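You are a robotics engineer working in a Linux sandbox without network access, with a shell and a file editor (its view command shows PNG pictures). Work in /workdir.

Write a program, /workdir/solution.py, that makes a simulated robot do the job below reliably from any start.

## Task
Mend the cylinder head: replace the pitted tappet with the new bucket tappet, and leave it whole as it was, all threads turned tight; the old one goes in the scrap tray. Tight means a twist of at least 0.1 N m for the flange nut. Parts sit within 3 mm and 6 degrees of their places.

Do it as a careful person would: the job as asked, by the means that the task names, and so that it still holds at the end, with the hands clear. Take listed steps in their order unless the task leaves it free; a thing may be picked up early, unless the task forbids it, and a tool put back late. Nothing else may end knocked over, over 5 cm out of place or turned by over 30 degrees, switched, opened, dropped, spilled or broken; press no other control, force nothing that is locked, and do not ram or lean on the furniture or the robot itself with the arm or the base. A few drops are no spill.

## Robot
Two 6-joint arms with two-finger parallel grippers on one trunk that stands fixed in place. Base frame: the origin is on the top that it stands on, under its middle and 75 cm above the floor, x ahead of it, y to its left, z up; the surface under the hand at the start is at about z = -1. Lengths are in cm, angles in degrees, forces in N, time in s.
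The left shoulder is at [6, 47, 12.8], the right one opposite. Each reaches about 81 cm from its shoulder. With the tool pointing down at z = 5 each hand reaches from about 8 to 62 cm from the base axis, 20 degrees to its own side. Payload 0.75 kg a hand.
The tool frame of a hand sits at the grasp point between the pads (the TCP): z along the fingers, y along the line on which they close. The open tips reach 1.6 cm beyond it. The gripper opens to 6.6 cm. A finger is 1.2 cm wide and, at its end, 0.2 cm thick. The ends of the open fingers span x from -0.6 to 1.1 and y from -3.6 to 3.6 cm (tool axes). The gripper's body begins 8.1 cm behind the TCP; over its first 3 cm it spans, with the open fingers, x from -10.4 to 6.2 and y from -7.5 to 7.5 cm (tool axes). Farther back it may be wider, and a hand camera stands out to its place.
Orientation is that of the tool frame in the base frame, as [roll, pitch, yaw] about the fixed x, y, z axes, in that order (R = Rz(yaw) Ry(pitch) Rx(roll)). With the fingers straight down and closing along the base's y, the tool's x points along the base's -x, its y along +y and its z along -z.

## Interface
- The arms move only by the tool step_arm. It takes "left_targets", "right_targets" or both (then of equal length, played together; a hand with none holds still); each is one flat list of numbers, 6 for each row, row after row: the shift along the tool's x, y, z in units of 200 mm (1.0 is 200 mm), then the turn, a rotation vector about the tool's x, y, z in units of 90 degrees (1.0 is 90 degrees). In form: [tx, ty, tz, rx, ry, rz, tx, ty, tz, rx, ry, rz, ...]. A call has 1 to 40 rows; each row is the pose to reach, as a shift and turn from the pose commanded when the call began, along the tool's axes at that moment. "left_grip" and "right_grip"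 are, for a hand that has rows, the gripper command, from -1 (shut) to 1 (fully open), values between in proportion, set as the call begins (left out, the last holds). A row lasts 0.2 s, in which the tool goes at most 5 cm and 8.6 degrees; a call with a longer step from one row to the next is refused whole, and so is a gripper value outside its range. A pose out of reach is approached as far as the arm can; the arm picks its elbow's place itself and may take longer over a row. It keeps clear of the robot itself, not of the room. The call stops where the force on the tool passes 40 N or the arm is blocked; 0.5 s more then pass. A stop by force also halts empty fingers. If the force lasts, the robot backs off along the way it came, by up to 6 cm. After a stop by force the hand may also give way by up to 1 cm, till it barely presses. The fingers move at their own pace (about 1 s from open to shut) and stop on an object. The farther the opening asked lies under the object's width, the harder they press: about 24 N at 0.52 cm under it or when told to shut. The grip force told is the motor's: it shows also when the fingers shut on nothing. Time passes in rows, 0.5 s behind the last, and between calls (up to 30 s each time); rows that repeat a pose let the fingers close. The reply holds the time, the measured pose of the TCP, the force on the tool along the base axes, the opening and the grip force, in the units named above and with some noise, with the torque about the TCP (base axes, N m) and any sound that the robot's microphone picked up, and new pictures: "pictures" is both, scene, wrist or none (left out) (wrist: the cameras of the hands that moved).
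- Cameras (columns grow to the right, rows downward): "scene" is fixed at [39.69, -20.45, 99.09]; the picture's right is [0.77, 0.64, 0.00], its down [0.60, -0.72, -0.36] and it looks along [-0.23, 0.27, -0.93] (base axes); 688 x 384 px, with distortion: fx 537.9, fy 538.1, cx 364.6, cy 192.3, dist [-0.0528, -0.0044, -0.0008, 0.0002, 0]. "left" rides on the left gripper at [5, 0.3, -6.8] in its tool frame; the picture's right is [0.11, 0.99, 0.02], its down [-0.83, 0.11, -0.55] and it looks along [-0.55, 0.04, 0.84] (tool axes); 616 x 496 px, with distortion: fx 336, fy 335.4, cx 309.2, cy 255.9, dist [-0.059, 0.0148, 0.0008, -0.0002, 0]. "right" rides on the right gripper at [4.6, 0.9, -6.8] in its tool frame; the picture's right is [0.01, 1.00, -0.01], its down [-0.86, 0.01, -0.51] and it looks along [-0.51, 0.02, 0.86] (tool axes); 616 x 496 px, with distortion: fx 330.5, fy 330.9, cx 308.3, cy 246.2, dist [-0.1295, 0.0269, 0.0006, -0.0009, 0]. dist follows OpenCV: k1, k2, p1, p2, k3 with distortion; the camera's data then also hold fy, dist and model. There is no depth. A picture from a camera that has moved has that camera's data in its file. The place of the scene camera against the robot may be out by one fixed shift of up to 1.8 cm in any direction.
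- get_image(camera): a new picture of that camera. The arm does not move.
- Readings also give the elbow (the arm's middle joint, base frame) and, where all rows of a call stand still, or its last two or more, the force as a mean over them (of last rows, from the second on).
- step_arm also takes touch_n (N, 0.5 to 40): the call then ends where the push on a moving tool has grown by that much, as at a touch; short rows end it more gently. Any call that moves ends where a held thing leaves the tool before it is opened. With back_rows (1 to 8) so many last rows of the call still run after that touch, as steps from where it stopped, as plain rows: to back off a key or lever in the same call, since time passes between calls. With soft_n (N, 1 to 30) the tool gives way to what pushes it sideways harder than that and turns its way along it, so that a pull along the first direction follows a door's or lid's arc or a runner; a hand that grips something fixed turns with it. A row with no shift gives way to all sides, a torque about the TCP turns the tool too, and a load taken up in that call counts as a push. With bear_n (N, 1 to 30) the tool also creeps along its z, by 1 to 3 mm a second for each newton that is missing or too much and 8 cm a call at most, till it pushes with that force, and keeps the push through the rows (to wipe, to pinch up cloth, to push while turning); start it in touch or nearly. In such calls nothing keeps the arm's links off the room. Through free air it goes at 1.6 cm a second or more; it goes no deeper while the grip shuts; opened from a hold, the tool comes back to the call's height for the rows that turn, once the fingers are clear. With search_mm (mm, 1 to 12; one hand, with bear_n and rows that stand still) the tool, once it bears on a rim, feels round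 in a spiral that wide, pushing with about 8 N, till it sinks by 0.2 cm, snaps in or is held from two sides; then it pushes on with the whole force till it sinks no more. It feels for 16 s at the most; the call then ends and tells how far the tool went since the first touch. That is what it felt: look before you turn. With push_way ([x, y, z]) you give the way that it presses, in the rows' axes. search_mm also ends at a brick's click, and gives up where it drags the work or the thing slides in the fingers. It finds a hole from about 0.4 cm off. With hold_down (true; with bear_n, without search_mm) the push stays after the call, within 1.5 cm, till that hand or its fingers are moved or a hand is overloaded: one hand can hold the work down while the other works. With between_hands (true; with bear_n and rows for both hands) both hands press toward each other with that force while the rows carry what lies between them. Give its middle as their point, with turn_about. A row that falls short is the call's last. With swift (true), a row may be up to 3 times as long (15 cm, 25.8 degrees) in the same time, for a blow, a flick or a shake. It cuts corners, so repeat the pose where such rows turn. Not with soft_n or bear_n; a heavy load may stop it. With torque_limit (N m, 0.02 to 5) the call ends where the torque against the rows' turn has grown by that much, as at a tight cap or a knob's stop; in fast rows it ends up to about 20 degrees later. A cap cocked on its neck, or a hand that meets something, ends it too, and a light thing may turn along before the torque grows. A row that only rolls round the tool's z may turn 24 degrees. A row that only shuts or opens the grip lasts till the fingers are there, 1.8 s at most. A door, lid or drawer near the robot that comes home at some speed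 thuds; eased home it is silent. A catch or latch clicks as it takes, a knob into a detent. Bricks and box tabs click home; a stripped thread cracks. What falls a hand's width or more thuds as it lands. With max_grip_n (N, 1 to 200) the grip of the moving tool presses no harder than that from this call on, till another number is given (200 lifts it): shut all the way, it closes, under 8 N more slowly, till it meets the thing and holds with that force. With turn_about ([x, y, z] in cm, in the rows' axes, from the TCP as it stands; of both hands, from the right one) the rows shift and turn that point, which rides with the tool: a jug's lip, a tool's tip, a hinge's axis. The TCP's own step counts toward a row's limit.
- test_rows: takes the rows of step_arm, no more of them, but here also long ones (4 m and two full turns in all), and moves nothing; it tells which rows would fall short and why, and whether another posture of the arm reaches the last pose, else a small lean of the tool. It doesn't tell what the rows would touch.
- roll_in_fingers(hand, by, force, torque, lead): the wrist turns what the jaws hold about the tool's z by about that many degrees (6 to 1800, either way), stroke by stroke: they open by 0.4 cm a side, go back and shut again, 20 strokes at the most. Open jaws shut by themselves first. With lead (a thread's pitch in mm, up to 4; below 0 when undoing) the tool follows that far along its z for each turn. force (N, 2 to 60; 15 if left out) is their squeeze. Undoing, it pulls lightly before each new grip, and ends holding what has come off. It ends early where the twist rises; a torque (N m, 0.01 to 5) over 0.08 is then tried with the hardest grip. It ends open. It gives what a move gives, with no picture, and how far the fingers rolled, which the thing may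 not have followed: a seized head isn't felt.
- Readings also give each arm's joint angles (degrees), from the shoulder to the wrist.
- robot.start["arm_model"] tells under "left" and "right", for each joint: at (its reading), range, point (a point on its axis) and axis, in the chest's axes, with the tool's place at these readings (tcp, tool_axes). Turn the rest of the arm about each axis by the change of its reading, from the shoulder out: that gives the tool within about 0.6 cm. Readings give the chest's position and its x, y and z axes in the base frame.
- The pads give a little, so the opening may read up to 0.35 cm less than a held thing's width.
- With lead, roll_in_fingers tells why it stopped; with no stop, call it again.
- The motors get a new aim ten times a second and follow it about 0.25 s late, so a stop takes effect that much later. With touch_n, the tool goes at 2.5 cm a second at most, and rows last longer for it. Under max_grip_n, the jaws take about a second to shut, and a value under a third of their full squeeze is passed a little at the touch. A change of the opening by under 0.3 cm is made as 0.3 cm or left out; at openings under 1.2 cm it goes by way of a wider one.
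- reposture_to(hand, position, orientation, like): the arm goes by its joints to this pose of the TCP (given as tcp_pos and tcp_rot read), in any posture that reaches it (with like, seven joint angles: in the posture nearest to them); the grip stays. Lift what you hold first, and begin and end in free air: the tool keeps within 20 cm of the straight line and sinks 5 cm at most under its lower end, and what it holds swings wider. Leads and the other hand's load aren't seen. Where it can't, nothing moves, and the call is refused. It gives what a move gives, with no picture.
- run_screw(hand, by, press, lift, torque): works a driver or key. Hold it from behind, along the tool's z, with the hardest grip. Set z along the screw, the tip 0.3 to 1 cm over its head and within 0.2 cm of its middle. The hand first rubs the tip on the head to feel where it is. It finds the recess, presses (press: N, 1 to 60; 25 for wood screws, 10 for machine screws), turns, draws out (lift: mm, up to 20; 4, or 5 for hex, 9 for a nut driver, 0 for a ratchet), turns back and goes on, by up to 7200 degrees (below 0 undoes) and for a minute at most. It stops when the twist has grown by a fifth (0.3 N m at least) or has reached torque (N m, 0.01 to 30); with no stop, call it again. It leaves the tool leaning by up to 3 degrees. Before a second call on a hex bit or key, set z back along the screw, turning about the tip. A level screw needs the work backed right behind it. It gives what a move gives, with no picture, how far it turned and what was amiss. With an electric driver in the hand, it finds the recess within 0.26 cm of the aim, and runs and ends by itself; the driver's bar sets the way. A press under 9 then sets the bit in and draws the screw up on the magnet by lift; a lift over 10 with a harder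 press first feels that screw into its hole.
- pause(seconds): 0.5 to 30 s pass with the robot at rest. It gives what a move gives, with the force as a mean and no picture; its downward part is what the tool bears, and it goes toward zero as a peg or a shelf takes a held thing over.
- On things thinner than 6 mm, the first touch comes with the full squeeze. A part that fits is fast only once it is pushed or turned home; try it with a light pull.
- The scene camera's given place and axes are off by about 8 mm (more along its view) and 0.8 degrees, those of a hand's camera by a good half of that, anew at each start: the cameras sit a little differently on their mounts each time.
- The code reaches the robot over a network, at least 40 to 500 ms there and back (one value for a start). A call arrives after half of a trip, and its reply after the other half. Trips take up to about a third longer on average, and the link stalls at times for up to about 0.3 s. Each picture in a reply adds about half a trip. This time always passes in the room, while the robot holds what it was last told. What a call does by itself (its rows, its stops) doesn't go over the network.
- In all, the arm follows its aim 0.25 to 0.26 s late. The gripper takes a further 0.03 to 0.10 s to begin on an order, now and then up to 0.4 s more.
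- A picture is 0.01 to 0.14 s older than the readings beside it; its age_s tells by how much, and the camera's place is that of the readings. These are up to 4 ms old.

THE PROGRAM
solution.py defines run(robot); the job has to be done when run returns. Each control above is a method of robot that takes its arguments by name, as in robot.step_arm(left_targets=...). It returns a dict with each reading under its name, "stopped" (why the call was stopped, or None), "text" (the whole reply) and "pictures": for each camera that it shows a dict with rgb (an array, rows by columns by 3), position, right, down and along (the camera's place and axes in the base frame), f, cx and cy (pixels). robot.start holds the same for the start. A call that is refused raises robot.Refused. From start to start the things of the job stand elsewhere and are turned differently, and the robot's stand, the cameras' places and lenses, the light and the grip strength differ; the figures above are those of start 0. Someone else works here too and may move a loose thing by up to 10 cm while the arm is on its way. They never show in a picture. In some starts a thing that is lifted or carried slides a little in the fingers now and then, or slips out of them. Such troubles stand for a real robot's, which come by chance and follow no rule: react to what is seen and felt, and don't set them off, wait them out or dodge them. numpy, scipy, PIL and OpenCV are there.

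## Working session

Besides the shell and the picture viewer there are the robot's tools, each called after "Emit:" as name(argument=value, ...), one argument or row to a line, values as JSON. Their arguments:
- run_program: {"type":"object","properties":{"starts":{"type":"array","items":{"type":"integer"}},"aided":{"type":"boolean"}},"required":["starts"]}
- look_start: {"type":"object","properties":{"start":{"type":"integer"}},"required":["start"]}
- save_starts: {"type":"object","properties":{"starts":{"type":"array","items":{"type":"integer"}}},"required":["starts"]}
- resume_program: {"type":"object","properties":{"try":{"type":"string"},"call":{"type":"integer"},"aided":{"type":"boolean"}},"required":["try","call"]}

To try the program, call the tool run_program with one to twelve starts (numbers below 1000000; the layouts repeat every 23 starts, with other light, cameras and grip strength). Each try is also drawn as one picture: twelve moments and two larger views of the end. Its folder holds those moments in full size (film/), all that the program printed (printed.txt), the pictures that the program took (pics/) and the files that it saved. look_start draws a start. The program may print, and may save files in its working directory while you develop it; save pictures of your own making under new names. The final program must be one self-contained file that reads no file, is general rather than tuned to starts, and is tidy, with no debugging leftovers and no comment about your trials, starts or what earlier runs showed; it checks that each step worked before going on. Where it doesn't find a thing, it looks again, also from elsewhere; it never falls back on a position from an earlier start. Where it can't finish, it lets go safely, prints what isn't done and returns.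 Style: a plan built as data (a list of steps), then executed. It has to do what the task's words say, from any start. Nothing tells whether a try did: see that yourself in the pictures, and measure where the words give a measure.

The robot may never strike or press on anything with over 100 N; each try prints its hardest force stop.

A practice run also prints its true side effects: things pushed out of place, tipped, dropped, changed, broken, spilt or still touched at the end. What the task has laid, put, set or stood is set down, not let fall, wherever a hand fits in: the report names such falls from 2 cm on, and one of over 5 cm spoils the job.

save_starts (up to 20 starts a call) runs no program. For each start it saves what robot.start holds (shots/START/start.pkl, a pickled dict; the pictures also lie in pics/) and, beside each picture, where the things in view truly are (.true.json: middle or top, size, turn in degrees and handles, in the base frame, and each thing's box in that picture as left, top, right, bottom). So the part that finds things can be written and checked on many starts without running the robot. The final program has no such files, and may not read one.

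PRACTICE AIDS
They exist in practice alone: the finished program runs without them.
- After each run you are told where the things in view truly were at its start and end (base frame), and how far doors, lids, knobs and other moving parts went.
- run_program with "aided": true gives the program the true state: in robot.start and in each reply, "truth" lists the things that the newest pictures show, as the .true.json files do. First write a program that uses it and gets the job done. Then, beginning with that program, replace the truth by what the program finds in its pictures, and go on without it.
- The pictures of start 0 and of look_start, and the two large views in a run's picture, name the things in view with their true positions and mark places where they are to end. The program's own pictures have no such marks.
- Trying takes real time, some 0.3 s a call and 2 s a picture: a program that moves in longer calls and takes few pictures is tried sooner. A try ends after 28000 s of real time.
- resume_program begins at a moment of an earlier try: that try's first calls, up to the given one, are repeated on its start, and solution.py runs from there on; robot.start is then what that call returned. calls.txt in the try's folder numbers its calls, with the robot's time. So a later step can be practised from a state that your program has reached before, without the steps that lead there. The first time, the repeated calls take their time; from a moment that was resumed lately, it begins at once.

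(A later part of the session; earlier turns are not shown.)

```bash
cd /workdir; cat src/50_bench.py src/60_job.py
```

```text
# ---------------------------------------------------------------------------------------------------- the bench

TRAY = np.array([6.1, 4.8, 2.4])
TRAY_FLOOR = 0.4
# The head's fixed features as upright blocks: middle, half length, half width, rounding, top.
HEAD_BLOCKS = np.array([(0, 0, 13.9, 6.05, 0.5, 0)]
                       + [(0, y, 13.5, 0, 0.4, RIM[2]) for y in (-5.65, 5.65)]
                       + [(x, 0, 0, 5.65, 0.4, RIM[2]) for x in (-13.47, 13.47)]
                       + [(x, 0, 0.82, 2.96, 0, 2.68) for x in BEARINGS]
                       + [(x, y, 0, 0, 0.4, STUD_TOP) for x in BEARINGS for y in (-STUD_SPAN, STUD_SPAN)])


def tint(colour):
    """Hue and saturation as the angle and size of a complex number."""
    return colour @ np.exp(2j * np.pi * np.arange(3) / 3).astype(np.complex64) / (colour.max(axis=-1) + 10)


def hand_points(opening):
    """Points on a hand, in tool axes."""
    points = []
    for back in (0, 0.8, 1.6, 2.6, 3.6, 4.8, 6, 7.5, 9):
        across = np.linspace(-0.15 - 0.35 * min(back, 5.5), 0.85 + 0.2 * min(back, 5.5), 3)
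        outward = opening / 2 + np.linspace(0, 0.17 + 0.45 * back, 3)
        points.append(grid(across, np.r_[outward, -outward], [TIP - back]))
    points.append(grid([-3.5, 0, 3.5], np.linspace(-7.5, 7.5, 7), [-8.1, -11]))
    points.append(grid([-10.4, -8, -5.5], [-2.6, 0, 2.6], [-8.1, -11.5, -15]))
    points.append(grid([4, 6.2], [-1.5, 0.3, 2.1], [-6.2, -9]))
    points += [4 * circle(8) - back * UP for back in (15, 20)]
    return np.vstack([part.reshape(-1, 3) for part in points])


class Bench:
    """A map of the bench in cells of 1 cm: where it is bare, and how tall things elsewhere can be at the most."""

    def __init__(self, head, views):
        self.head = head
        self.cells = grid(np.arange(-30, 61), np.arange(-65, 66), [head.bench])[:, :, 0]
        self.tallest, self.votes = np.full(self.cells.shape[:2], 28.0), np.zeros(self.cells.shape[:2])
        self.balance, self.wood = {}, {}
        for arm in {view.arm for view in views}:
            self.learn_colours(arm, [view for view in views if view.arm is arm])
        for view in views:
            self.vote(view)
        for view in views:
            self.carve(view)
        self.tray = self.find_tray(views)

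    def shown(self, points, view):
        return view.shows(view.project(points)) & ~self.head.hides(points, view.pose[:3, 3])

    def learn_colours(self, arm, views):
        """A camera's white balance from the head's grey rim, and the commonest clear colour around the head."""
        def colours(points):
            return np.vstack([view.sample(view.project(points[self.shown(points, view)]), view.colour) for view in views])

        rim = colours(self.head.at(grid(np.arange(-12, 12.1, 0.5), [-5.65, 5.65], [RIM[2]]).reshape(-1, 3))) + 1
        rim = rim[rim.max(axis=1) <= max(245, np.percentile(rim.max(axis=1), 25))]
        self.balance[arm] = np.median(rim.mean(axis=1, keepdims=True) / rim, axis=0)
        around = grid(np.arange(-26, 26.1, 0.5), np.arange(-18, 18.1, 0.5), [-DECK_HEIGHT]).reshape(-1, 3)
        tints = tint(colours(self.head.at(around)) * self.balance[arm])
        tints = tints[(np.abs(tints) > 0.15) & (np.angle(tints) > 0.15)]
        tints = tints[::len(tints) // 1500 + 1]
        near = np.abs(tints[:, None] - tints) < 0.07
        self.wood[arm] = tints[near[near.sum(axis=1).argmax()]].mean()

    def tints(self, view):
        return tint(cv2.GaussianBlur(view.colour, (0, 0), 1.0) * self.balance[view.arm])

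    def bare_pixels(self, view):
        ratio = self.tints(view) / self.wood[view.arm]
        glare = view.colour.max(axis=2) > 245
        return ((np.angle(ratio) > -0.22) & (np.angle(ratio) < 0.25 + 0.3 * glare) & (np.abs(ratio) > 0.62)
                & (np.abs(ratio) < 1.45) & (view.grey > 30)).astype(np.uint8)

    def red_pixels(self, view):
        tints = self.tints(view)
        return ((tints.real > 0.45) & (np.abs(tints - 0.68) < 0.8 * np.abs(tints - self.wood[view.arm]))).astype(np.uint8)

    def deck_pixels(self, view):
        """The pixels that show the bare deck or its holes."""
        pixels = grid(*map(np.arange, view.grey.shape))[..., ::-1]
        points = view.on_level(pixels, self.head.position[2])
        inside, tints = self.head.covers(points, -0.8), self.tints(view)
        plain = inside & (np.abs(self.head.local(points)[..., 1]) > 3) & (view.covered == 0)
        if not plain.any():
            return plain
        usual = np.median(tints.real[plain]) + 1j * np.median(tints.imag[plain])
        holes = np.min([norm(points - hole, axis=-1) for hole in self.head.at(HOLES)], axis=0) < HOLE_RADIUS
        return inside & (holes | (np.abs(tints - usual) < 0.09) & (view.grey > 0.55 * np.median(view.grey[plain])))

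    def vote(self, view):
        steep = self.shown(self.cells, view) * np.maximum(0, unit(view.pose[:3, 3] - self.cells)[..., 2] - 0.4) ** 3
        self.votes += steep * (2.0 * view.sample(view.project(self.cells), self.bare_pixels(view)) - 1)

    @property
    def bare(self):
        patches = ndimage.label(ndimage.binary_opening(self.votes > 0, np.ones((3, 3))))[0]
        return (np.bincount(patches.ravel())[patches] > 250) & (patches > 0)

    def carve(self, view):
        """Every ray that ends on bare bench has passed through free air."""
        bare, eye = cv2.erode(self.bare_pixels(view), np.ones((5, 5))), view.pose[:3, 3]
        for height in np.arange(0, eye[2] - self.head.bench - 2, 1.5):
            ends = eye + (self.cells + height * UP - eye) / (1 - height / (eye[2] - self.head.bench))
            free = self.shown(ends, view) & (view.sample(view.project(ends), bare) > 0) & (self.read(self.bare, ends) > 0)
            self.tallest[free] = np.minimum(self.tallest[free], height)

    def revise(self, view):
        """Strike off the cells on which a new view shows something."""
        steep = self.shown(self.cells, view) & (unit(view.pose[:3, 3] - self.cells)[..., 2] > 0.7)
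        taken = steep & (view.sample(view.project(self.cells), self.bare_pixels(view)) == 0)
        self.votes[ndimage.binary_opening(taken, np.ones((2, 2)))] = -1

    def read(self, field, points):
        index = np.moveaxis((points - self.cells[0, 0])[..., :2], -1, 0)
        return ndimage.map_coordinates(field.astype(float), index, order=1, mode="nearest")

    def room(self, points):
        """How far points are from anything but bare bench, and from the bench's edge or something large."""
        bare = self.bare
        large = ndimage.binary_opening(~bare & ~self.head.covers(self.cells, 3), np.ones((11, 11)))
        return [self.read(ndimage.distance_transform_edt(free), points) for free in (bare, ~large)]

    def openness(self, points):
        """The share of bare bench around points."""
        return self.read(ndimage.uniform_filter(self.bare.astype(float), 11), points)

    def in_tray(self, points, radius):
        return self.tray is not None and norm((points - self.tray)[..., :2], axis=-1) < radius

    def floor(self, points):
        """The points of the deck, the tray or the bench that lie under points."""
        level = np.where(self.head.covers(points), self.head.position[2], self.head.bench + TRAY_FLOOR * self.in_tray(points, 5.5))
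        return points * FLAT + level[..., None] * UP

    def promise(self, part, spots, view):
        """How much each spot looks as if it bore something as large as a part, with bare ground around it."""
        def share(radius):
            pixels = view.project(spots[:, None] + radius * circle(12) + part.height / 2 * UP)
            shown = view.shows(pixels)
            return (view.sample(pixels, ground) * shown).sum(axis=1) / np.maximum(shown.sum(axis=1), 6)

        ground = self.bare_pixels(view) | self.red_pixels(view) | self.deck_pixels(view)
        free = self.shown(spots + part.height * UP, view) & (self.distance(spots + 0.6 * UP) > 0.3)
        return free * share(0.9 + 1.1 * sum(part.kind.block[1:3])) * (1 - 0.6 * share(0.45))

    def doubt(self, points):
        """How deep points lie in space that no camera has seen to be free, apart from around the head and the mast."""
        known = self.head.covers(self.cells, 4) | (norm(self.cells[..., :2] - [-2, 0], axis=-1) < 10)
        tallest = np.where(known, np.minimum(self.tallest, 3), ndimage.median_filter(self.tallest, 3))
        height = self.read(tallest, points)
        return np.maximum(0, height - np.maximum(points[..., 2] - self.head.bench, 0))

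    def distance(self, points):
        """How far points are from the head, the mast and the bench."""
        local = self.head.local(points)
        return np.min([self.head.size * block_distance(local, block) for block in HEAD_BLOCKS]
                      + [block_distance(points, np.array([0, 0, 0, 0, 5.7, 8.5])),
                         rod_distance(points, [0, 0, 10], [-17, 0, 55], 3.3), points[..., 2] - self.head.bench + 0.6], axis=0)

    def find_tray(self, views):
        """The middle of the red tray's floor, or None."""
        cells = grid(np.arange(-25, 55, 0.5), np.arange(-55, 55, 0.5), [self.head.bench])[:, :, 0]
        votes, seen = np.zeros(cells.shape[:2]), np.zeros(cells.shape[:2])
        for view in views:
            levels = np.array([cells + TRAY_FLOOR * UP, cells + TRAY[2] * UP])
            shown = self.shown(levels, view).all(axis=0)
            votes += shown * (1.5 * view.sample(view.project(levels), self.red_pixels(view)).all(axis=0) - 0.5)
            seen += shown
        evidence = np.clip(2 * votes / np.maximum(seen, 1), -1, 1)
        offsets = grid(np.arange(-8, 8.1, 0.5), np.arange(-8, 8.1, 0.5), [0])[:, :, 0]
        boxes = [(np.abs(offsets @ turn("z", yaw)) <= TRAY).all(axis=-1) for yaw in range(0, 180, 10)]
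        match = np.max([cv2.filter2D(evidence, -1, box / box.sum()) for box in boxes], axis=0)
        return cells[match > match.max() - 0.01].mean(axis=0) + TRAY_FLOOR * UP if match.max() > 0.3 else None


# ---------------------------------------------------------------------------------------------------- getting about

class Workplace:
    """What is known of the bench, and how the hands see it and get about over it."""

    def __init__(self, robot):
        self.arms = [Arm(robot, "right"), Arm(robot, "left")]
        self.head = self.bench = self.calibration = self.busy = None
        self.views, self.parts, self.stops = [], {}, []

    @staticmethod
    def home(arm):
        return frame([24, 36 * arm.sign, 28], down())

    def nearest_arm(self, point):
        return min(self.arms, key=lambda arm: norm(arm.base - point))

    def look(self, arm):
        """The hand's present view, with the arm's pose corrected by the holes that it shows."""
        if arm.view is None:
            arm.stay(look=True)
        view, arm.fix = arm.view, np.eye(4)
        view.head = self.head
        arm.place_view(view)
        seen, pixels = match_holes(view, self.head, 0.8) if self.head.covers(arm.position, 2) else ([], [])
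        if len(seen):
            holes, tool = self.head.at(HOLES[seen]), view.tool
            change = adjust(lambda v: (view.project(holes, tool @ nudge(v) @ arm.eye) - pixels).ravel() / 0.25,
                            [0.08] * 3 + [0.12] * 3, rounds=2)
            arm.fix = tool @ nudge(change) @ inv(tool)
            arm.place_view(view, arm.fix)
            trace("  look", arm.side, seen, change)
        trace_view(view)
        return view

    def look_past(self, arm):
        """The hand's present view without what it holds."""
        view = self.look(arm)
        if arm.load:
            view.cover(carry(view.tool @ arm.in_hand, arm.load.shape.points))
            view.covered = cv2.dilate(view.covered, np.ones((15, 15)))
        return view

    def glance(self, arm, pose):
        arm.move(pose, look=True)
        self.views.append(arm.view)
        return arm.view

    def find_head(self, arm):
        for x, y, yaw in ((17, 5, 0), (15, 0, 0), (22, 8, 20), (14, 12, -20), (25, 2, 0), (12, 4, 0)):
            head = spot_head(self.glance(arm, frame([x, y * arm.sign, 26], down(yaw * arm.sign, 12))), DECK_HEIGHT - 0.5)
            if head:
                return head
        raise Trouble("the cylinder head was not found")

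    def calibrate(self, arm):
        """Look over an arm's side of the bench, then at the head from all sides."""
        for x, y, lean in ((28, 40, 5), (24, 27, 22), (14, 25, 22), (4, 25, 22), (16, 18, 12)):
            self.glance(arm, frame([x, y * arm.sign, 29], down(0, lean)))
        rough = self.find_head(arm)
        self.calibration = self.calibration or Calibration(rough)
        self.calibration.sightings.append((arm.view, *match_holes(arm.view, rough, 2.0)))
        self.calibration.add_arm(arm, [view for view in self.views if view.arm is arm])
        self.head = self.calibration.solve()
        for along, across, height, yaw in ((4, 3, 12, 0), (3, 0, 14, 80), (3, 1, 13, 35), (0, 1, 13, -35),
                                           (1, 0, 14, -80), (9, 2, 11, 0)):
            spot = self.head.position + [across, along * arm.sign, height]
            reach = (spot - arm.base) * FLAT
            view = self.glance(arm, frame(spot - unit(reach) * max(0, norm(reach) - 50), down(yaw * arm.sign)))
            self.calibration.sightings.append((view, *match_holes(view, self.head, 1.6)))
            self.head = self.calibration.solve()
        arm.move(frame(arm.position + 4 * UP, down()))
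        arm.move(self.home(arm))
        for view in self.views:
            view.arm.place_view(view)

    def clearance(self, points, spare=None):
        """How far points are from the fixed things and from the parts that rest somewhere."""
        return np.min([self.bench.distance(points)] + [part.distance(points) for part in self.parts.values()
                                                       if part is not spare and part.state not in (HELD, LOST)], axis=0)

    def risks(self, arm, poses, opening, margin=0.0, spare=None):
        """For each pose, the risk from known things (1 at a touch or a limit of the arm) and from unseen ones."""
        points = hand_points(opening)
        body = np.nonzero(points[:, 2] < -5)[0]
        wanted = margin + 0.15 + 0.08 * (TIP - points[:, 2])
        if arm.load and margin:
            load = carry(arm.in_hand, arm.load.shape.points[::len(arm.load.shape.points) // 60])
            points, wanted = np.r_[points, load], np.r_[wanted, margin * (0.7 + 0.08 * norm(load, axis=1))]
        points = carry_each(poses, points)
        gaps = [self.clearance(points, spare)]
        gaps += [rod_distance(points, other.base * FLAT, other.base, 7.5) for other in self.arms]
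        gaps += [rod_distance(points, *carry(self.home(other), [[0, 0, -9], [0, 0, -20]]), 10)
                 for other in self.arms if other is not arm]
        near = np.maximum(0, 1 - np.min(gaps, axis=0) / wanted).max(axis=1)
        unseen = np.minimum(self.bench.doubt(points) / 4, 1)
        low = np.clip(np.minimum(3 * unseen, self.head.bench + 5.5 - points[..., 2]), 0, 1)[:, body].max(axis=1)
        barred = sum(0.5 * (norm((poses - stop)[:, :3] * [6, 6, 6, 1], axis=(1, 2)) < 8) for stop in self.stops)
        return arm.chain.strain(poses) + near ** 2 + barred, 0.4 * unseen.mean(axis=1) + 0.12 * unseen.max(axis=1) + 0.9 * low

    def costs(self, arm, poses, opening, margin=0.0, spare=None):
        """The risks of poses, with the strain of rising from them."""
        return sum(self.risks(arm, poses, opening, margin, spare)) + 0.4 * arm.chain.strain(frame(6 * UP) @ poses)

    def cheapest(self, arm, choices, opening, extra=0.0, margin=0.0, spare=None):
        """The least sum of a choice's cost and its extra, and which choice has it; a choice is a pose or several."""
        def summed(measure, chosen):
            return measure(chosen.reshape(-1, 4, 4)).reshape(len(chosen), -1).sum(axis=1)

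        extra = np.broadcast_to(extra, len(choices))
        least = extra + summed(arm.chain.strain, choices)
        order, best = np.argsort(least), (np.inf, 0)
        for batch in np.array_split(order, len(order) // 100 + 1)[:25]:
            if least[batch[0]] >= best[0]:
                break
            costs = extra[batch] + summed(lambda poses: self.costs(arm, poses, opening, margin, spare), choices[batch])
            best = min(best, (costs.min(), batch[costs.argmin()]))
        return best

    def route(self, arm, start, goal, opening):
        """The cost and the poses of the lowest clear way between two poses: up, round the shoulder, down."""
        if norm((goal - start)[:2, 3]) < 0.7 and askew(goal, start) < 6:
            return 0.0, straight(start, goal, 2.0)
        floor, best = min(start[2, 3], goal[2, 3]), (np.inf, [])
        for effort, rise, pull in sorted((0.006 * rise + 0.004 * pull, rise, pull)
                                         for rise in (0, 1.5, *range(3, 28, 2)) for pull in (0, 5, 10, 16)):
            if effort >= best[0]:
                break
            level = arm.arc(start, goal, floor + rise, pull)
            up, descent = straight(start, level[0], 2.0)[:-1], straight(level[-1], goal, 2.0)
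            known, unseen = self.risks(arm, np.array(up + level + descent), opening, 1.6)
            cost = effort + known[len(up):-len(descent)].max() + 0.15 * unseen.sum()
            best = min(best, (cost, up + level[:1] + level + level[-1:] + descent), key=lambda way: way[0])
        return best

    def way_to(self, arm, goal, opening):
        """The route to a pose and its cost; by way of the hand's home where that is clearly safer."""
        cost, way = self.route(arm, arm.pose, goal, opening)
        if cost > 0.5:
            first, out = self.route(arm, arm.pose, self.home(arm), opening)
            second, back = self.route(arm, self.home(arm), goal, opening)
            if first + second < cost - 0.1:
                return first + second, out + back
        return cost, way

    def travel(self, arm, goal, grip=None, look=False):
        """Bring a hand to a pose in free air, after the other hand has made way."""
        if self.busy not in (None, arm):
            self.travel(self.busy, self.home(self.busy))
        self.busy = arm
        if not self.head.covers(goal[:3, 3], 2):
            arm.fix = np.eye(4)
        for _ in range(3):
            cost, way = self.way_to(arm, goal, max(arm.opening, grip or 0))
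            trace("  route", arm.side, goal[:3, 3], yaw_of(goal), "cost", cost, "top", max(p[2, 3] for p in way), len(way)) if cost else None
            reply = arm.follow(way, grip=grip, look=look)
            if norm(goal[:3, 3] - arm.position) < 1.5:
                return
            trace("  SHORT", goal[:3, 3] - arm.position, reply["stopped"])
            if reply["stopped"]:
                self.stops.append(arm.pose)
                arm.move(shifted(arm.pose, 2 * UP + unit((arm.base - arm.position) * FLAT)))
            if norm((goal - arm.pose)[:2, 3]) < 5:
                self.stops.append(goal)
                break
        raise Trouble(f"the {arm.side} hand does not get where it should")

    def look_at(self, arm, point, distance, across=None):
        """A view of a point from about that far, from above or slantwise along a level direction; None if out of reach."""
        sight = arm.eye[:3, 3] + distance * arm.eye[:3, :3] @ unit(np.array([0, -0.48 if arm.load else -0.25, 1]))
        poses = np.array([frame(point - down(yaw, lean) @ sight, down(yaw, lean))
                          for yaw in range(0, 360, 20) for lean in (20, 10, 0, -12, -24)])
        eyes = (poses @ arm.eye)[:, :3, 3]
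        rays = unit(eyes - point)
        extra = 0.3 * (1 - rays[:, 2]) + 2.0 * self.head.hides(point, eyes) + 0.0003 * between(poses[:, :3, 1], arm.pose[:3, 1])
        if across is not None:
            screened = self.clearance(point + np.arange(1.5, 6, 0.5)[:, None, None] * rays).min(axis=0) < 0.3
            extra += np.abs(0.65 - np.abs(rays @ across)) + 0.6 * screened
        cost, index = self.cheapest(arm, poses, OPEN, extra, margin=1.0)
        if cost > 1.8 or self.way_to(arm, poses[index], OPEN)[0] > 1.0:
            return None
        self.travel(arm, poses[index], grip=None if arm.load else OPEN, look=True)
        return self.look_past(arm)
```

```bash
cd /workdir; cat src/70_hands.py
```

```text
# ---------------------------------------------------------------------------------------------------- handling

AROUND = np.r_[np.zeros((1, 3)), 11 * circle(5), 24 * circle(8)]


def count_near(spot, others):
    return sum(norm((spot - other)[:2]) < 1.5 for other in others)


class Hands(Workplace):
    """Finding, taking, carrying and seating parts."""
    CLEAR_MATCH = 0.5

    def match(self, view, part, poses, reach):
        """The pose of a resting part, within reach of the given ones, that agrees best with a view, and how well."""
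        steps = np.arange(-reach, reach + 0.01, 0.15)
        pose = best_match(view, part.shape, poses, grid(steps, steps, [0]).reshape(-1, 3))
        rocking = [5, 0.5] if part.kind is SHAFT else [0.01, 0.01]
        return fit_shape(view, part.shape, pose, [1, 1, 0.05, *rocking, 10], turn("z", yaw_of(pose)))

    def sight(self, view, part, reach):
        """Tells whether a view shows a resting part about where it is thought to be, and notes its exact pose."""
        pose, score = self.match(view, part, part.swivelled(part.pose), reach)
        trace_part("  sight", self, view, part, pose, "score", score, "moved", pose[:3, 3] - part.position)
        part.pose, part.state = (pose, LOOSE) if score > self.CLEAR_MATCH else (part.pose, LOST)
        return part.state == LOOSE

    def check_seated(self, view, part):
        """See whether a part is in its place, rests just over it or is not there."""
        steps = np.arange(-0.3, 0.31, 0.15)
        shifts = grid(steps, steps, np.arange(0, part.kind.entry, 0.15)).reshape(-1, 3)
        turns = range(0, 60, 10) if part.kind is NUT else [0]
        pose = best_match(view, part.shape, [part.home @ frame(axes=turn("z", yaw)) for yaw in turns], shifts,
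                          norm(shifts * (FLAT * (0.5 if part.round else 0.15) + 0.03 * UP), axis=1))
        pose, score = fit_shape(view, part.shape, pose, [0.05, 0.05, 0.3, 2, 1, 2], self.head.axes)
        trace_part("  seated", self, view, part, pose, "score", score)
        if score < self.CLEAR_MATCH - 0.05:
            part.state = LOST
        elif part.kind is NUT or norm((pose - part.home)[:3, 3]) < 0.3 and askew(pose, part.home) < 6:
            part.pose, part.state = part.home, FITTED
        else:
            part.pose, part.state = pose, UNSEATED

    def without_others(self, view, part):
        for other in self.parts.values() if view else ():
            if other is not part and other.state != LOST:
                view.cover(carry(other.pose, other.shape.points))
        return view

    def candidates(self, views, part, rests, middle, reach):
        """The spots of the bench and the deck on which the views suggest that a part lies, best first."""
        steps = [np.arange(-limit, limit, 0.3) for limit in np.broadcast_to(reach, 2)]
        found = search(views, part.shape, [pose for rest in rests for pose in part.lying(*rest)],
                       self.bench.floor(grid(steps[0] + middle[0], steps[1] + middle[1], [0])[:, :, 0]),
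                       partial(self.bench.promise, part), 0.6 * (len(views) > 1))
        taken = [other.position for other in self.parts.values() if other.state == LOOSE]
        spots = []
        for score, pose in found:
            spot = self.bench.floor(carry(pose, part.waist))
            if count_near(spot, taken + spots) == 0 and count_near(spot, part.misses) < 2:
                spots.append(spot)
                trace("  candidate", part.name, score, spot, tilt_of(pose)) if len(spots) < 4 else None
        return spots

    def recognise(self, part, spot):
        """Look at a spot from above and from the side; tells whether the part lies there, and notes on which face."""
        arm, distance = self.nearest_arm(spot), 15 + 0.7 * part.kind.block[0]
        above = self.without_others(self.look_at(arm, spot + UP, distance) or self.look_at(arm, spot + UP, 26), part)
        if above is None:
            return False
        guesses = [self.match(above, part, frame(spot) @ poses, 1.5) for rest in part.kind.rests
                   for poses in np.array_split(part.lying(*rest), 2) if len(poses)]
        pose, score = max(guesses, key=lambda guess: guess[1])
        trace_part("  recognise", self, above, part, pose, "scores", [(round(tilt_of(p)), round(s, 2)) for p, s in guesses])
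        if score < self.CLEAR_MATCH - 0.08:
            return False
        across = unit(np.cross(pose[:3, 1], UP))
        aside = self.without_others(self.look_at(arm, carry(pose, part.waist), distance, across), part) or above
        verdicts = []
        for first, score in guesses:
            pose, again = self.match(aside, part, part.swivelled(first), 0.6)
            evidence = sum(len(part.shape.seen(pose, view)[0]) * (value - 0.4) for view, value in ((above, score), (aside, again)))
            verdicts.append((evidence * (1 + 0.08 * pose[:3, 2] @ part.pose[:3, 2]), (score + again) / 2, pose))
        evidence, score, pose = max(verdicts, key=lambda verdict: verdict[0])
        trace_part("  verdict", self, aside, part, pose, "scores", [(round(tilt_of(p)), round(e), round(s, 2)) for e, s, p in verdicts])
        if score > self.CLEAR_MATCH and evidence > 15:
            part.pose, part.state = pose, LOOSE
        return part.state == LOOSE

    def find(self, part):
        """Search around the place where a part was last known to be."""
        if part.home is not None and norm((part.pose - part.home)[:2, 3]) < 2:
            view = self.look_at(self.nearest_arm(part.position), part.home[:3, 3], 15)
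            if view:
                self.check_seated(view, part)
        for point in self.bench.floor(part.position + AROUND):
            if part.state == LOST and (self.head.covers(point) or self.bench.openness(point[None])[0] > 0.25):
                view = self.without_others(self.look_at(self.nearest_arm(point), point + UP, 27), part)
                if view:
                    any(self.recognise(part, spot) for spot in self.candidates([view], part, part.kind.rests, point, 18)[:2])
        if part.state == LOST:
            raise Trouble(f"the {part.name} was not found")

    def check_hold(self, arm):
        """See how the part lies in the fingers now."""
        part, view = arm.load, self.look(arm)
        view.covered = np.zeros_like(view.covered)
        last, axes = view.tool @ arm.in_hand, view.tool[:3, :3]
        pad = view.tool @ frame(PAD)
        slides = grid(np.arange(-0.9, 0.91, 0.15), [0], np.arange(-0.6, 1.21, 0.15)).reshape(-1, 3)
        pose, score = fit_shape(view, part.shape, last, [0.1, 0.05, 0.05, 1, 1.5, 1], axes)
        for tilts in np.array_split(np.arange(-30, 31, 2 if part.kind is SHAFT else 6), 3):
            slid = best_match(view, part.shape, [pad @ frame(axes=turn("y", tilt)) @ inv(pad) @ last for tilt in tilts],
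                              slides @ axes.T, 0.002 * np.abs(tilts)[:, None] + 0.08 * norm(slides, axis=1))
            slid, rival = fit_shape(view, part.shape, slid, [0.2, 0.05, 0.1, 1, 3, 1], axes)
            if rival - 0.06 > score:
                pose, score = slid, rival - 0.06
        trace_part("  hold", self, view, part, pose, "score", score, "slid", axes.T @ (pose - last)[:3, 3], np.degrees(axes.T @ rotation_vector(pose[:3, :3] @ last[:3, :3].T)))
        if score > self.CLEAR_MATCH - 0.08:
            arm.in_hand = inv(view.tool) @ pose
        part.pose = view.tool @ arm.in_hand

    def holder(self, part):
        return next((arm for arm in self.arms if arm.load is part), None)

    def close_on(self, arm, part, goal):
        """Lower the fingers and shut them; on the camshaft, right beside a lobe, which keeps its heavy end up."""
        arm.move(goal, 0.4)
        arm.settle(goal, 0.13, 0.18, 3)
        if part.kind is SHAFT:
            arm.stay(grip=SHAFT.width * part.size + 0.3)
            arm.settle(shifted(goal, 0.18 * part.pose[:3, 0]), 0.08, 0.2, 3)
        arm.stay(grip=0, look=True)
        self.look(arm)
        if abs(arm.opening + 0.1 - part.kind.width * part.size) > 0.3 + 0.25 * fallen(part.pose):
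            trace("  opening", arm.opening)
            self.let_go(arm, part)
            part.note_miss()
            raise Trouble(f"the fingers did not close on the {part.name}")
        self.note_load(arm, part)

    def note_load(self, arm, part):
        """The pads have drawn the part to the middle and square to them."""
        in_hand = inv(arm.pose) @ part.pose
        faces = {CAP: [0, 1, 0], SHAFT: [0, 1, 1]}.get(part.kind, UP if abs(in_hand[1, 2]) > 0.7 else FLAT)
        normal = in_hand[:3, :3] @ unit(in_hand[1, :3] * faces)
        arm.in_hand = frame(in_hand[:3, 3] * [1, 0, 1], rotation(np.cross(normal, [0, 1, 0])) @ in_hand[:3, :3])
        if part.kind is NUT and not fallen(part.pose):
            arm.in_hand = arm.in_hand @ frame(axes=turn("z", wrap(yaw_of(inv(arm.in_hand)), 60)))
        arm.load, arm.held_width, part.state = part, arm.opening, HELD
        self.check_hold(arm)

    def let_go(self, arm, part):
        """Ease the push, open the fingers and rise."""
        arm.load = None
        arm.move(arm.pose)
        arm.stay(grip=max(part.kind.opening, arm.opening + 0.6))
        arm.move(shifted(arm.pose, 3.5 * UP), 1.0, look=True)
        return self.look(arm)

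    def fitting_costs(self, arm, part):
        """The holds with which a part can be taken from its place or put there, their leans and their costs."""
        holds, leans = part.holds(part.kind.lean)
        return holds, leans, 0.01 * np.abs(leans) + self.costs(arm, part.home @ holds, part.kind.opening, spare=part)

    def take_out(self, part, preferred):
        """Grip a part in its place on the head and lift it clear."""
        choices = {arm: self.fitting_costs(arm, part) for arm in self.arms}
        arm = min(self.arms, key=lambda arm: choices[arm][2].min() + 0.3 * (arm is not preferred))
        holds, _, costs = choices[arm]
        goal = part.pose @ holds[costs.argmin()]
        trace(" take_out", part.name, arm.side, "cost", costs.min(), "yaw", yaw_of(goal), "lean", between(goal[:3, 2], -UP))
        above = shifted(goal, (part.kind.depth + part.kind.block[3] + 0.7) * UP)
        self.travel(arm, shifted(above, max(0, self.head.at(0, 0, 8.2)[2] - above[2, 3]) * UP), part.kind.opening, True)
        self.look(arm)
        if arm.position[2] > above[2, 3] + 1.5:
            arm.settle(frame([*goal[:2, 3], arm.position[2]], goal[:3, :3]), 0.2, 1.0)
            arm.move(above, 1.0, look=True)
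            self.look(arm)
        arm.settle(above, 0.12, 0.3)
        self.close_on(arm, part, goal)
        arm.move(shifted(arm.pose, (part.kind.entry + 1.2) * UP), 0.3, look=True)
        self.check_hold(arm)

    def pick(self, arm, part, hold):
        """Pick a part off the bench; False if it turns out to lie otherwise than was thought."""
        low = part.kind.depth + part.kind.block[3] / 2 + 0.8 + fallen(part.pose)
        for height, reach in ((4.0, 1.5), (low, 0.45)):
            before = part.pose
            self.travel(arm, shifted(part.pose @ hold, height * UP), part.kind.opening, True)
            if not self.sight(self.look(arm), part, reach):
                raise Trouble(f"the {part.name} is no longer where it was")
            if askew(part.pose, before) > 15 and not part.round:
                return False
        goal = part.pose @ hold
        arm.settle(shifted(goal, low * UP), 0.1, 0.3)
        self.close_on(arm, part, goal)
        arm.move(shifted(arm.pose, 2 * UP), 0.7)
        return True

    def fetch(self, part, holds, extras, limit):
        """Pick up a loose part in the easiest way, given each arm's extra costs; None if no way is easy enough."""
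        for _ in range(3):
            cost, index, arm = min(((*self.cheapest(arm, part.pose @ holds, part.kind.opening, extra, spare=part), arm)
                                    for arm, extra in extras.items()), key=lambda choice: choice[0])
            trace(" fetch", part.name, arm.side, "cost", cost, "yaw", yaw_of(part.pose @ holds[index]), "lean", between(holds[index][:3, 2], -UP))
            if cost > limit:
                return None
            if self.pick(arm, part, holds[index]):
                return arm
        raise Trouble(f"the {part.name} does not stay as it was seen")

    def take_anyhow(self, part, preferred):
        """Get a part into a hand; over one that has fallen, the hand leans toward its top if there is room for that."""
        holds = part.waist_holds() if fallen(part.pose) else part.holds(STEEPEST_LEAN)[0]
        slants = tilt_of(holds).max() - tilt_of(holds)
        extra = 0.008 * slants + 0.8 * fallen(part.pose) * (slants > 3)
        arm = self.holder(part) or self.fetch(part, holds, {arm: extra + 0.3 * (arm is not preferred) for arm in self.arms}, 2.8)
        if arm is None:
            part.note_miss()
            raise Trouble(f"the {part.name} lies out of reach")
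        return arm

    def room_for(self, part, poses):
        """How much bare bench is left round a part in each pose, and how far it is from the edge or something large."""
        centres, radius = part.footprint()
        points = self.bench.floor(carry_each(poses, centres))
        room, edge = self.bench.room(points)
        for other in self.parts.values():
            if other.state == LOOSE:
                room = np.minimum(room, other.distance(points))
        return room.min(axis=1) - radius, edge.min(axis=1)

    @staticmethod
    def landing(arm):
        """The axes in which the held part is let go of, to tip onto the most upright face that a lean allows."""
        axes = down(arm.yaw) @ arm.in_hand[:3, :3]
        slant, tilts = tilt_of(axes), [tilt for tilt, _ in arm.load.kind.rests]
        rest = next((tilt for tilt in tilts if slant < tilt + 2.1 * STEEPEST_LEAN), tilts[-1])
        return rotation(unit(np.cross(axes[:, 2], UP)) * np.radians(min(slant - rest, STEEPEST_LEAN + 2))) @ axes

    def free_place(self, arm, taker):
        """A pose for the held part on bare bench, where the given arm can take it again."""
        part, landing = arm.load, self.landing(arm)
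        spots = self.bench.cells[::2, ::2][self.bench.bare[::2, ::2]]
        turns = np.arange(-180, 180, 15 if part.kind is SHAFT else 30)
        places = np.array([frame(spot) for spot in spots])[:, None] @ [frame(axes=turn("z", angle)) for angle in turns]
        places = places.reshape(-1, 4, 4)
        poses = places @ part.laid(np.zeros(3), landing)
        room, edge = self.room_for(part, poses)
        extra = (0.06 * np.maximum(0, 3.5 - room) ** 2 + 0.025 * np.maximum(0, 10 - edge) + 9 * (room < 0.8)
                 + sum(0.0025 * norm(places[:, :2, 3] - near[:2], axis=1) for near in (self.head.position, arm.position))
                 + 0.0003 * np.resize(np.abs(turns), len(poses)))
        if taker is arm:
            extra += 0.015 * np.maximum(0, 14 - np.abs(places[:, 1, 3]))
        else:
            extra += taker.chain.strain(np.array([pad_at(spot + UP, bearing(spot - taker.base), -part.kind.lean / 2)
                                                  for spot in spots])).repeat(len(turns))
        tools = [poses @ inv(arm.in_hand)]
        if fallen(landing):
            yaw, lean = (180, -STEEPEST_LEAN) if arm.in_hand[0, 2] > 0 else (0, STEEPEST_LEAN)
            tools.append(places @ pad_at(UP, bearing(landing[:, 2]) + yaw, lean))
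        cost, index = self.cheapest(arm, np.stack(tools, axis=1), part.kind.opening, extra)
        trace(" free_place", part.name, poses[index][:3, 3], yaw_of(poses[index]), "tilt", tilt_of(landing), "room", room[index], "cost", cost)
        if cost > 9:
            raise Trouble(f"there is no room for the {part.name} on the bench")
        return poses[index]

    def press(self, arm, goal, pace=0.25, look=False):
        """Push down a little beyond a pose; tells how far above it the tool stays."""
        arm.move(shifted(goal, -0.45 * UP), pace, pressing=True, look=look)
        trace("  press", arm.position - goal[:3, 3], arm.reading("contact_force"), arm.reply["stopped"])
        return arm.position[2] - goal[2, 3]

    def set_down(self, arm, pose):
        """Lower the held part until it stands, and let go; tells whether it is then seen there."""
        part = arm.load
        goal = pose @ inv(arm.in_hand)
        self.travel(arm, shifted(goal, UP))
        unloaded = arm.push
        for lower in np.arange(0, 1.3, 0.3):
            if self.press(arm, shifted(goal, -lower * UP)) > -0.22 or arm.push > max(unloaded, 5) + 8:
                break
        part.state = LOST
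        view = self.let_go(arm, part)
        if tilt_of(pose) > 8:
            return self.recognise(part, self.bench.floor(carry(part.pose, part.waist)))
        part.pose = frame(part.position, turn("z", yaw_of(part.pose)))
        return self.sight(view, part, 0.9)

    def park(self, arm, taker):
        """Stand the held part on a free place, after a look that the place is still free."""
        part = arm.load
        for _ in range(5):
            pose, in_hand = self.free_place(arm, taker), arm.in_hand
            self.travel(arm, shifted(pose @ inv(in_hand), 6 * UP), look=True)
            self.check_hold(arm)
            self.bench.revise(self.look_past(arm))
            if self.room_for(part, pose[None])[0][0] > 0.5 and askew(in_hand, arm.in_hand) < 6:
                break
        if not self.set_down(arm, pose):
            raise Trouble(f"the {part.name} does not stand where it was put")

    def set_right(self, part):
        """Bring a part that has fallen onto the bench and upright, by a quarter turn with each grip."""
        for _ in range(6):
            arm = self.holder(part)
            if not (arm and fallen(down() @ arm.in_hand[:3, :3])
                    or part.state == LOOSE and (fallen(part.pose) or self.head.covers(part.position))):
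                return
            arm = self.take_anyhow(part, self.nearest_arm(part.position))
            self.park(arm, arm)
        raise Trouble(f"the {part.name} does not come to stand upright")

    def fitting_pose(self, arm):
        """The pose in which the held part is best put in its place, and its cost; a round part goes in at any turn."""
        part = arm.load
        turns = range(0, 360, 15) if part.round else [0]
        poses = np.array([part.home @ frame(axes=turn("z", angle)) for angle in turns])
        cost, index = self.cheapest(arm, poses @ inv(arm.in_hand), part.kind.opening)
        return poses[index], cost

    def holds_well(self, arm):
        kind = arm.load.kind
        return (between(arm.in_hand[2, :3], -UP) < kind.lean + 9 and abs(arm.in_hand[0, 3] - kind.aside) < 0.4 + kind.aside
                and self.fitting_pose(arm)[1] < 1.7)

    def take_for_fitting(self, part, arms):
        """Get a part into a hand as it must be held to go in its place, by way of a better place if need be."""
        taker, extras = self.nearest_arm(part.home[:3, 3]), {}
        if self.holder(part) in arms and self.holds_well(self.holder(part)):
            return self.holder(part)
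        for arm in arms:
            holds, leans, costs = self.fitting_costs(arm, part)
            extras[arm] = np.array([costs[leans == lean].min() for lean in leans]) if part.round else costs
        for limit in (0.8, 1.3, 1.7):
            arm = not self.holder(part) and self.fetch(part, holds, extras, limit)
            if arm:
                return arm
            self.park(self.take_anyhow(part, taker), taker)
        raise Trouble(f"the {part.name} cannot be gripped for fitting")

    def hover(self, arm, pose, within, aside=np.zeros(3)):
        """Bring the held part to just above its pose on the head; aside keeps it off a neighbour on its way down."""
        part = arm.load
        low = shifted(pose, (part.kind.entry * part.size + 0.5) * UP)
        high = shifted(pose, (self.head.at(0, 0, STUD_TOP + 1.5)[2] + part.height - pose[2, 3]) * UP + aside)
        if norm((part.pose - pose)[:2, 3]) > 0.7 or askew(part.pose, pose) > 6:
            self.travel(arm, high @ inv(arm.in_hand), look=True)
            self.check_hold(arm)
            if not self.holds_well(arm):
                raise Trouble(f"the {part.name} has turned in the fingers")
            arm.settle(high @ inv(arm.in_hand), 0.2, 0.6)
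        arm.move(shifted(low, aside / 2) @ inv(arm.in_hand), 0.8, look=True)
        self.check_hold(arm)
        arm.settle(low @ inv(arm.in_hand), within, 0.25, 8)
        trace("  hover", part.name, (part.pose - low)[:3, 3], askew(part.pose, low))

    def seat(self, arm, aside):
        """Lower the held part into its place, feeling for the way in where it does not go by itself."""
        part, pose = arm.load, self.fitting_pose(arm)[0]
        entry = part.kind.entry * part.size
        for attempt in range(5):
            self.hover(arm, pose, 0.06, aside * (attempt == 0))
            goal = pose @ inv(arm.in_hand)
            if self.press(arm, shifted(goal, (entry - 0.6) * UP), 0.2) > 0.05:
                arm.stay(2, bear_n=6, search_mm=3)
                trace("  searched", arm.position - goal[:3, 3], arm.reply["stopped"])
                if arm.position[2] - goal[2, 3] > entry - 0.55:
                    continue
            for height in np.arange(0, entry - 0.6, 0.8)[::-1]:
                if height < arm.position[2] - goal[2, 3] and self.press(arm, shifted(goal, height * UP)) > 0.25:
                    break
            self.check_hold(arm)
            if part.position[2] - pose[2, 3] < 0.35:
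                part.state = LOST
                self.check_seated(self.let_go(arm, part), part)
                return
        arm.move(shifted(arm.pose, (entry + 1) * UP), 0.5)
        self.park(arm, arm)
```

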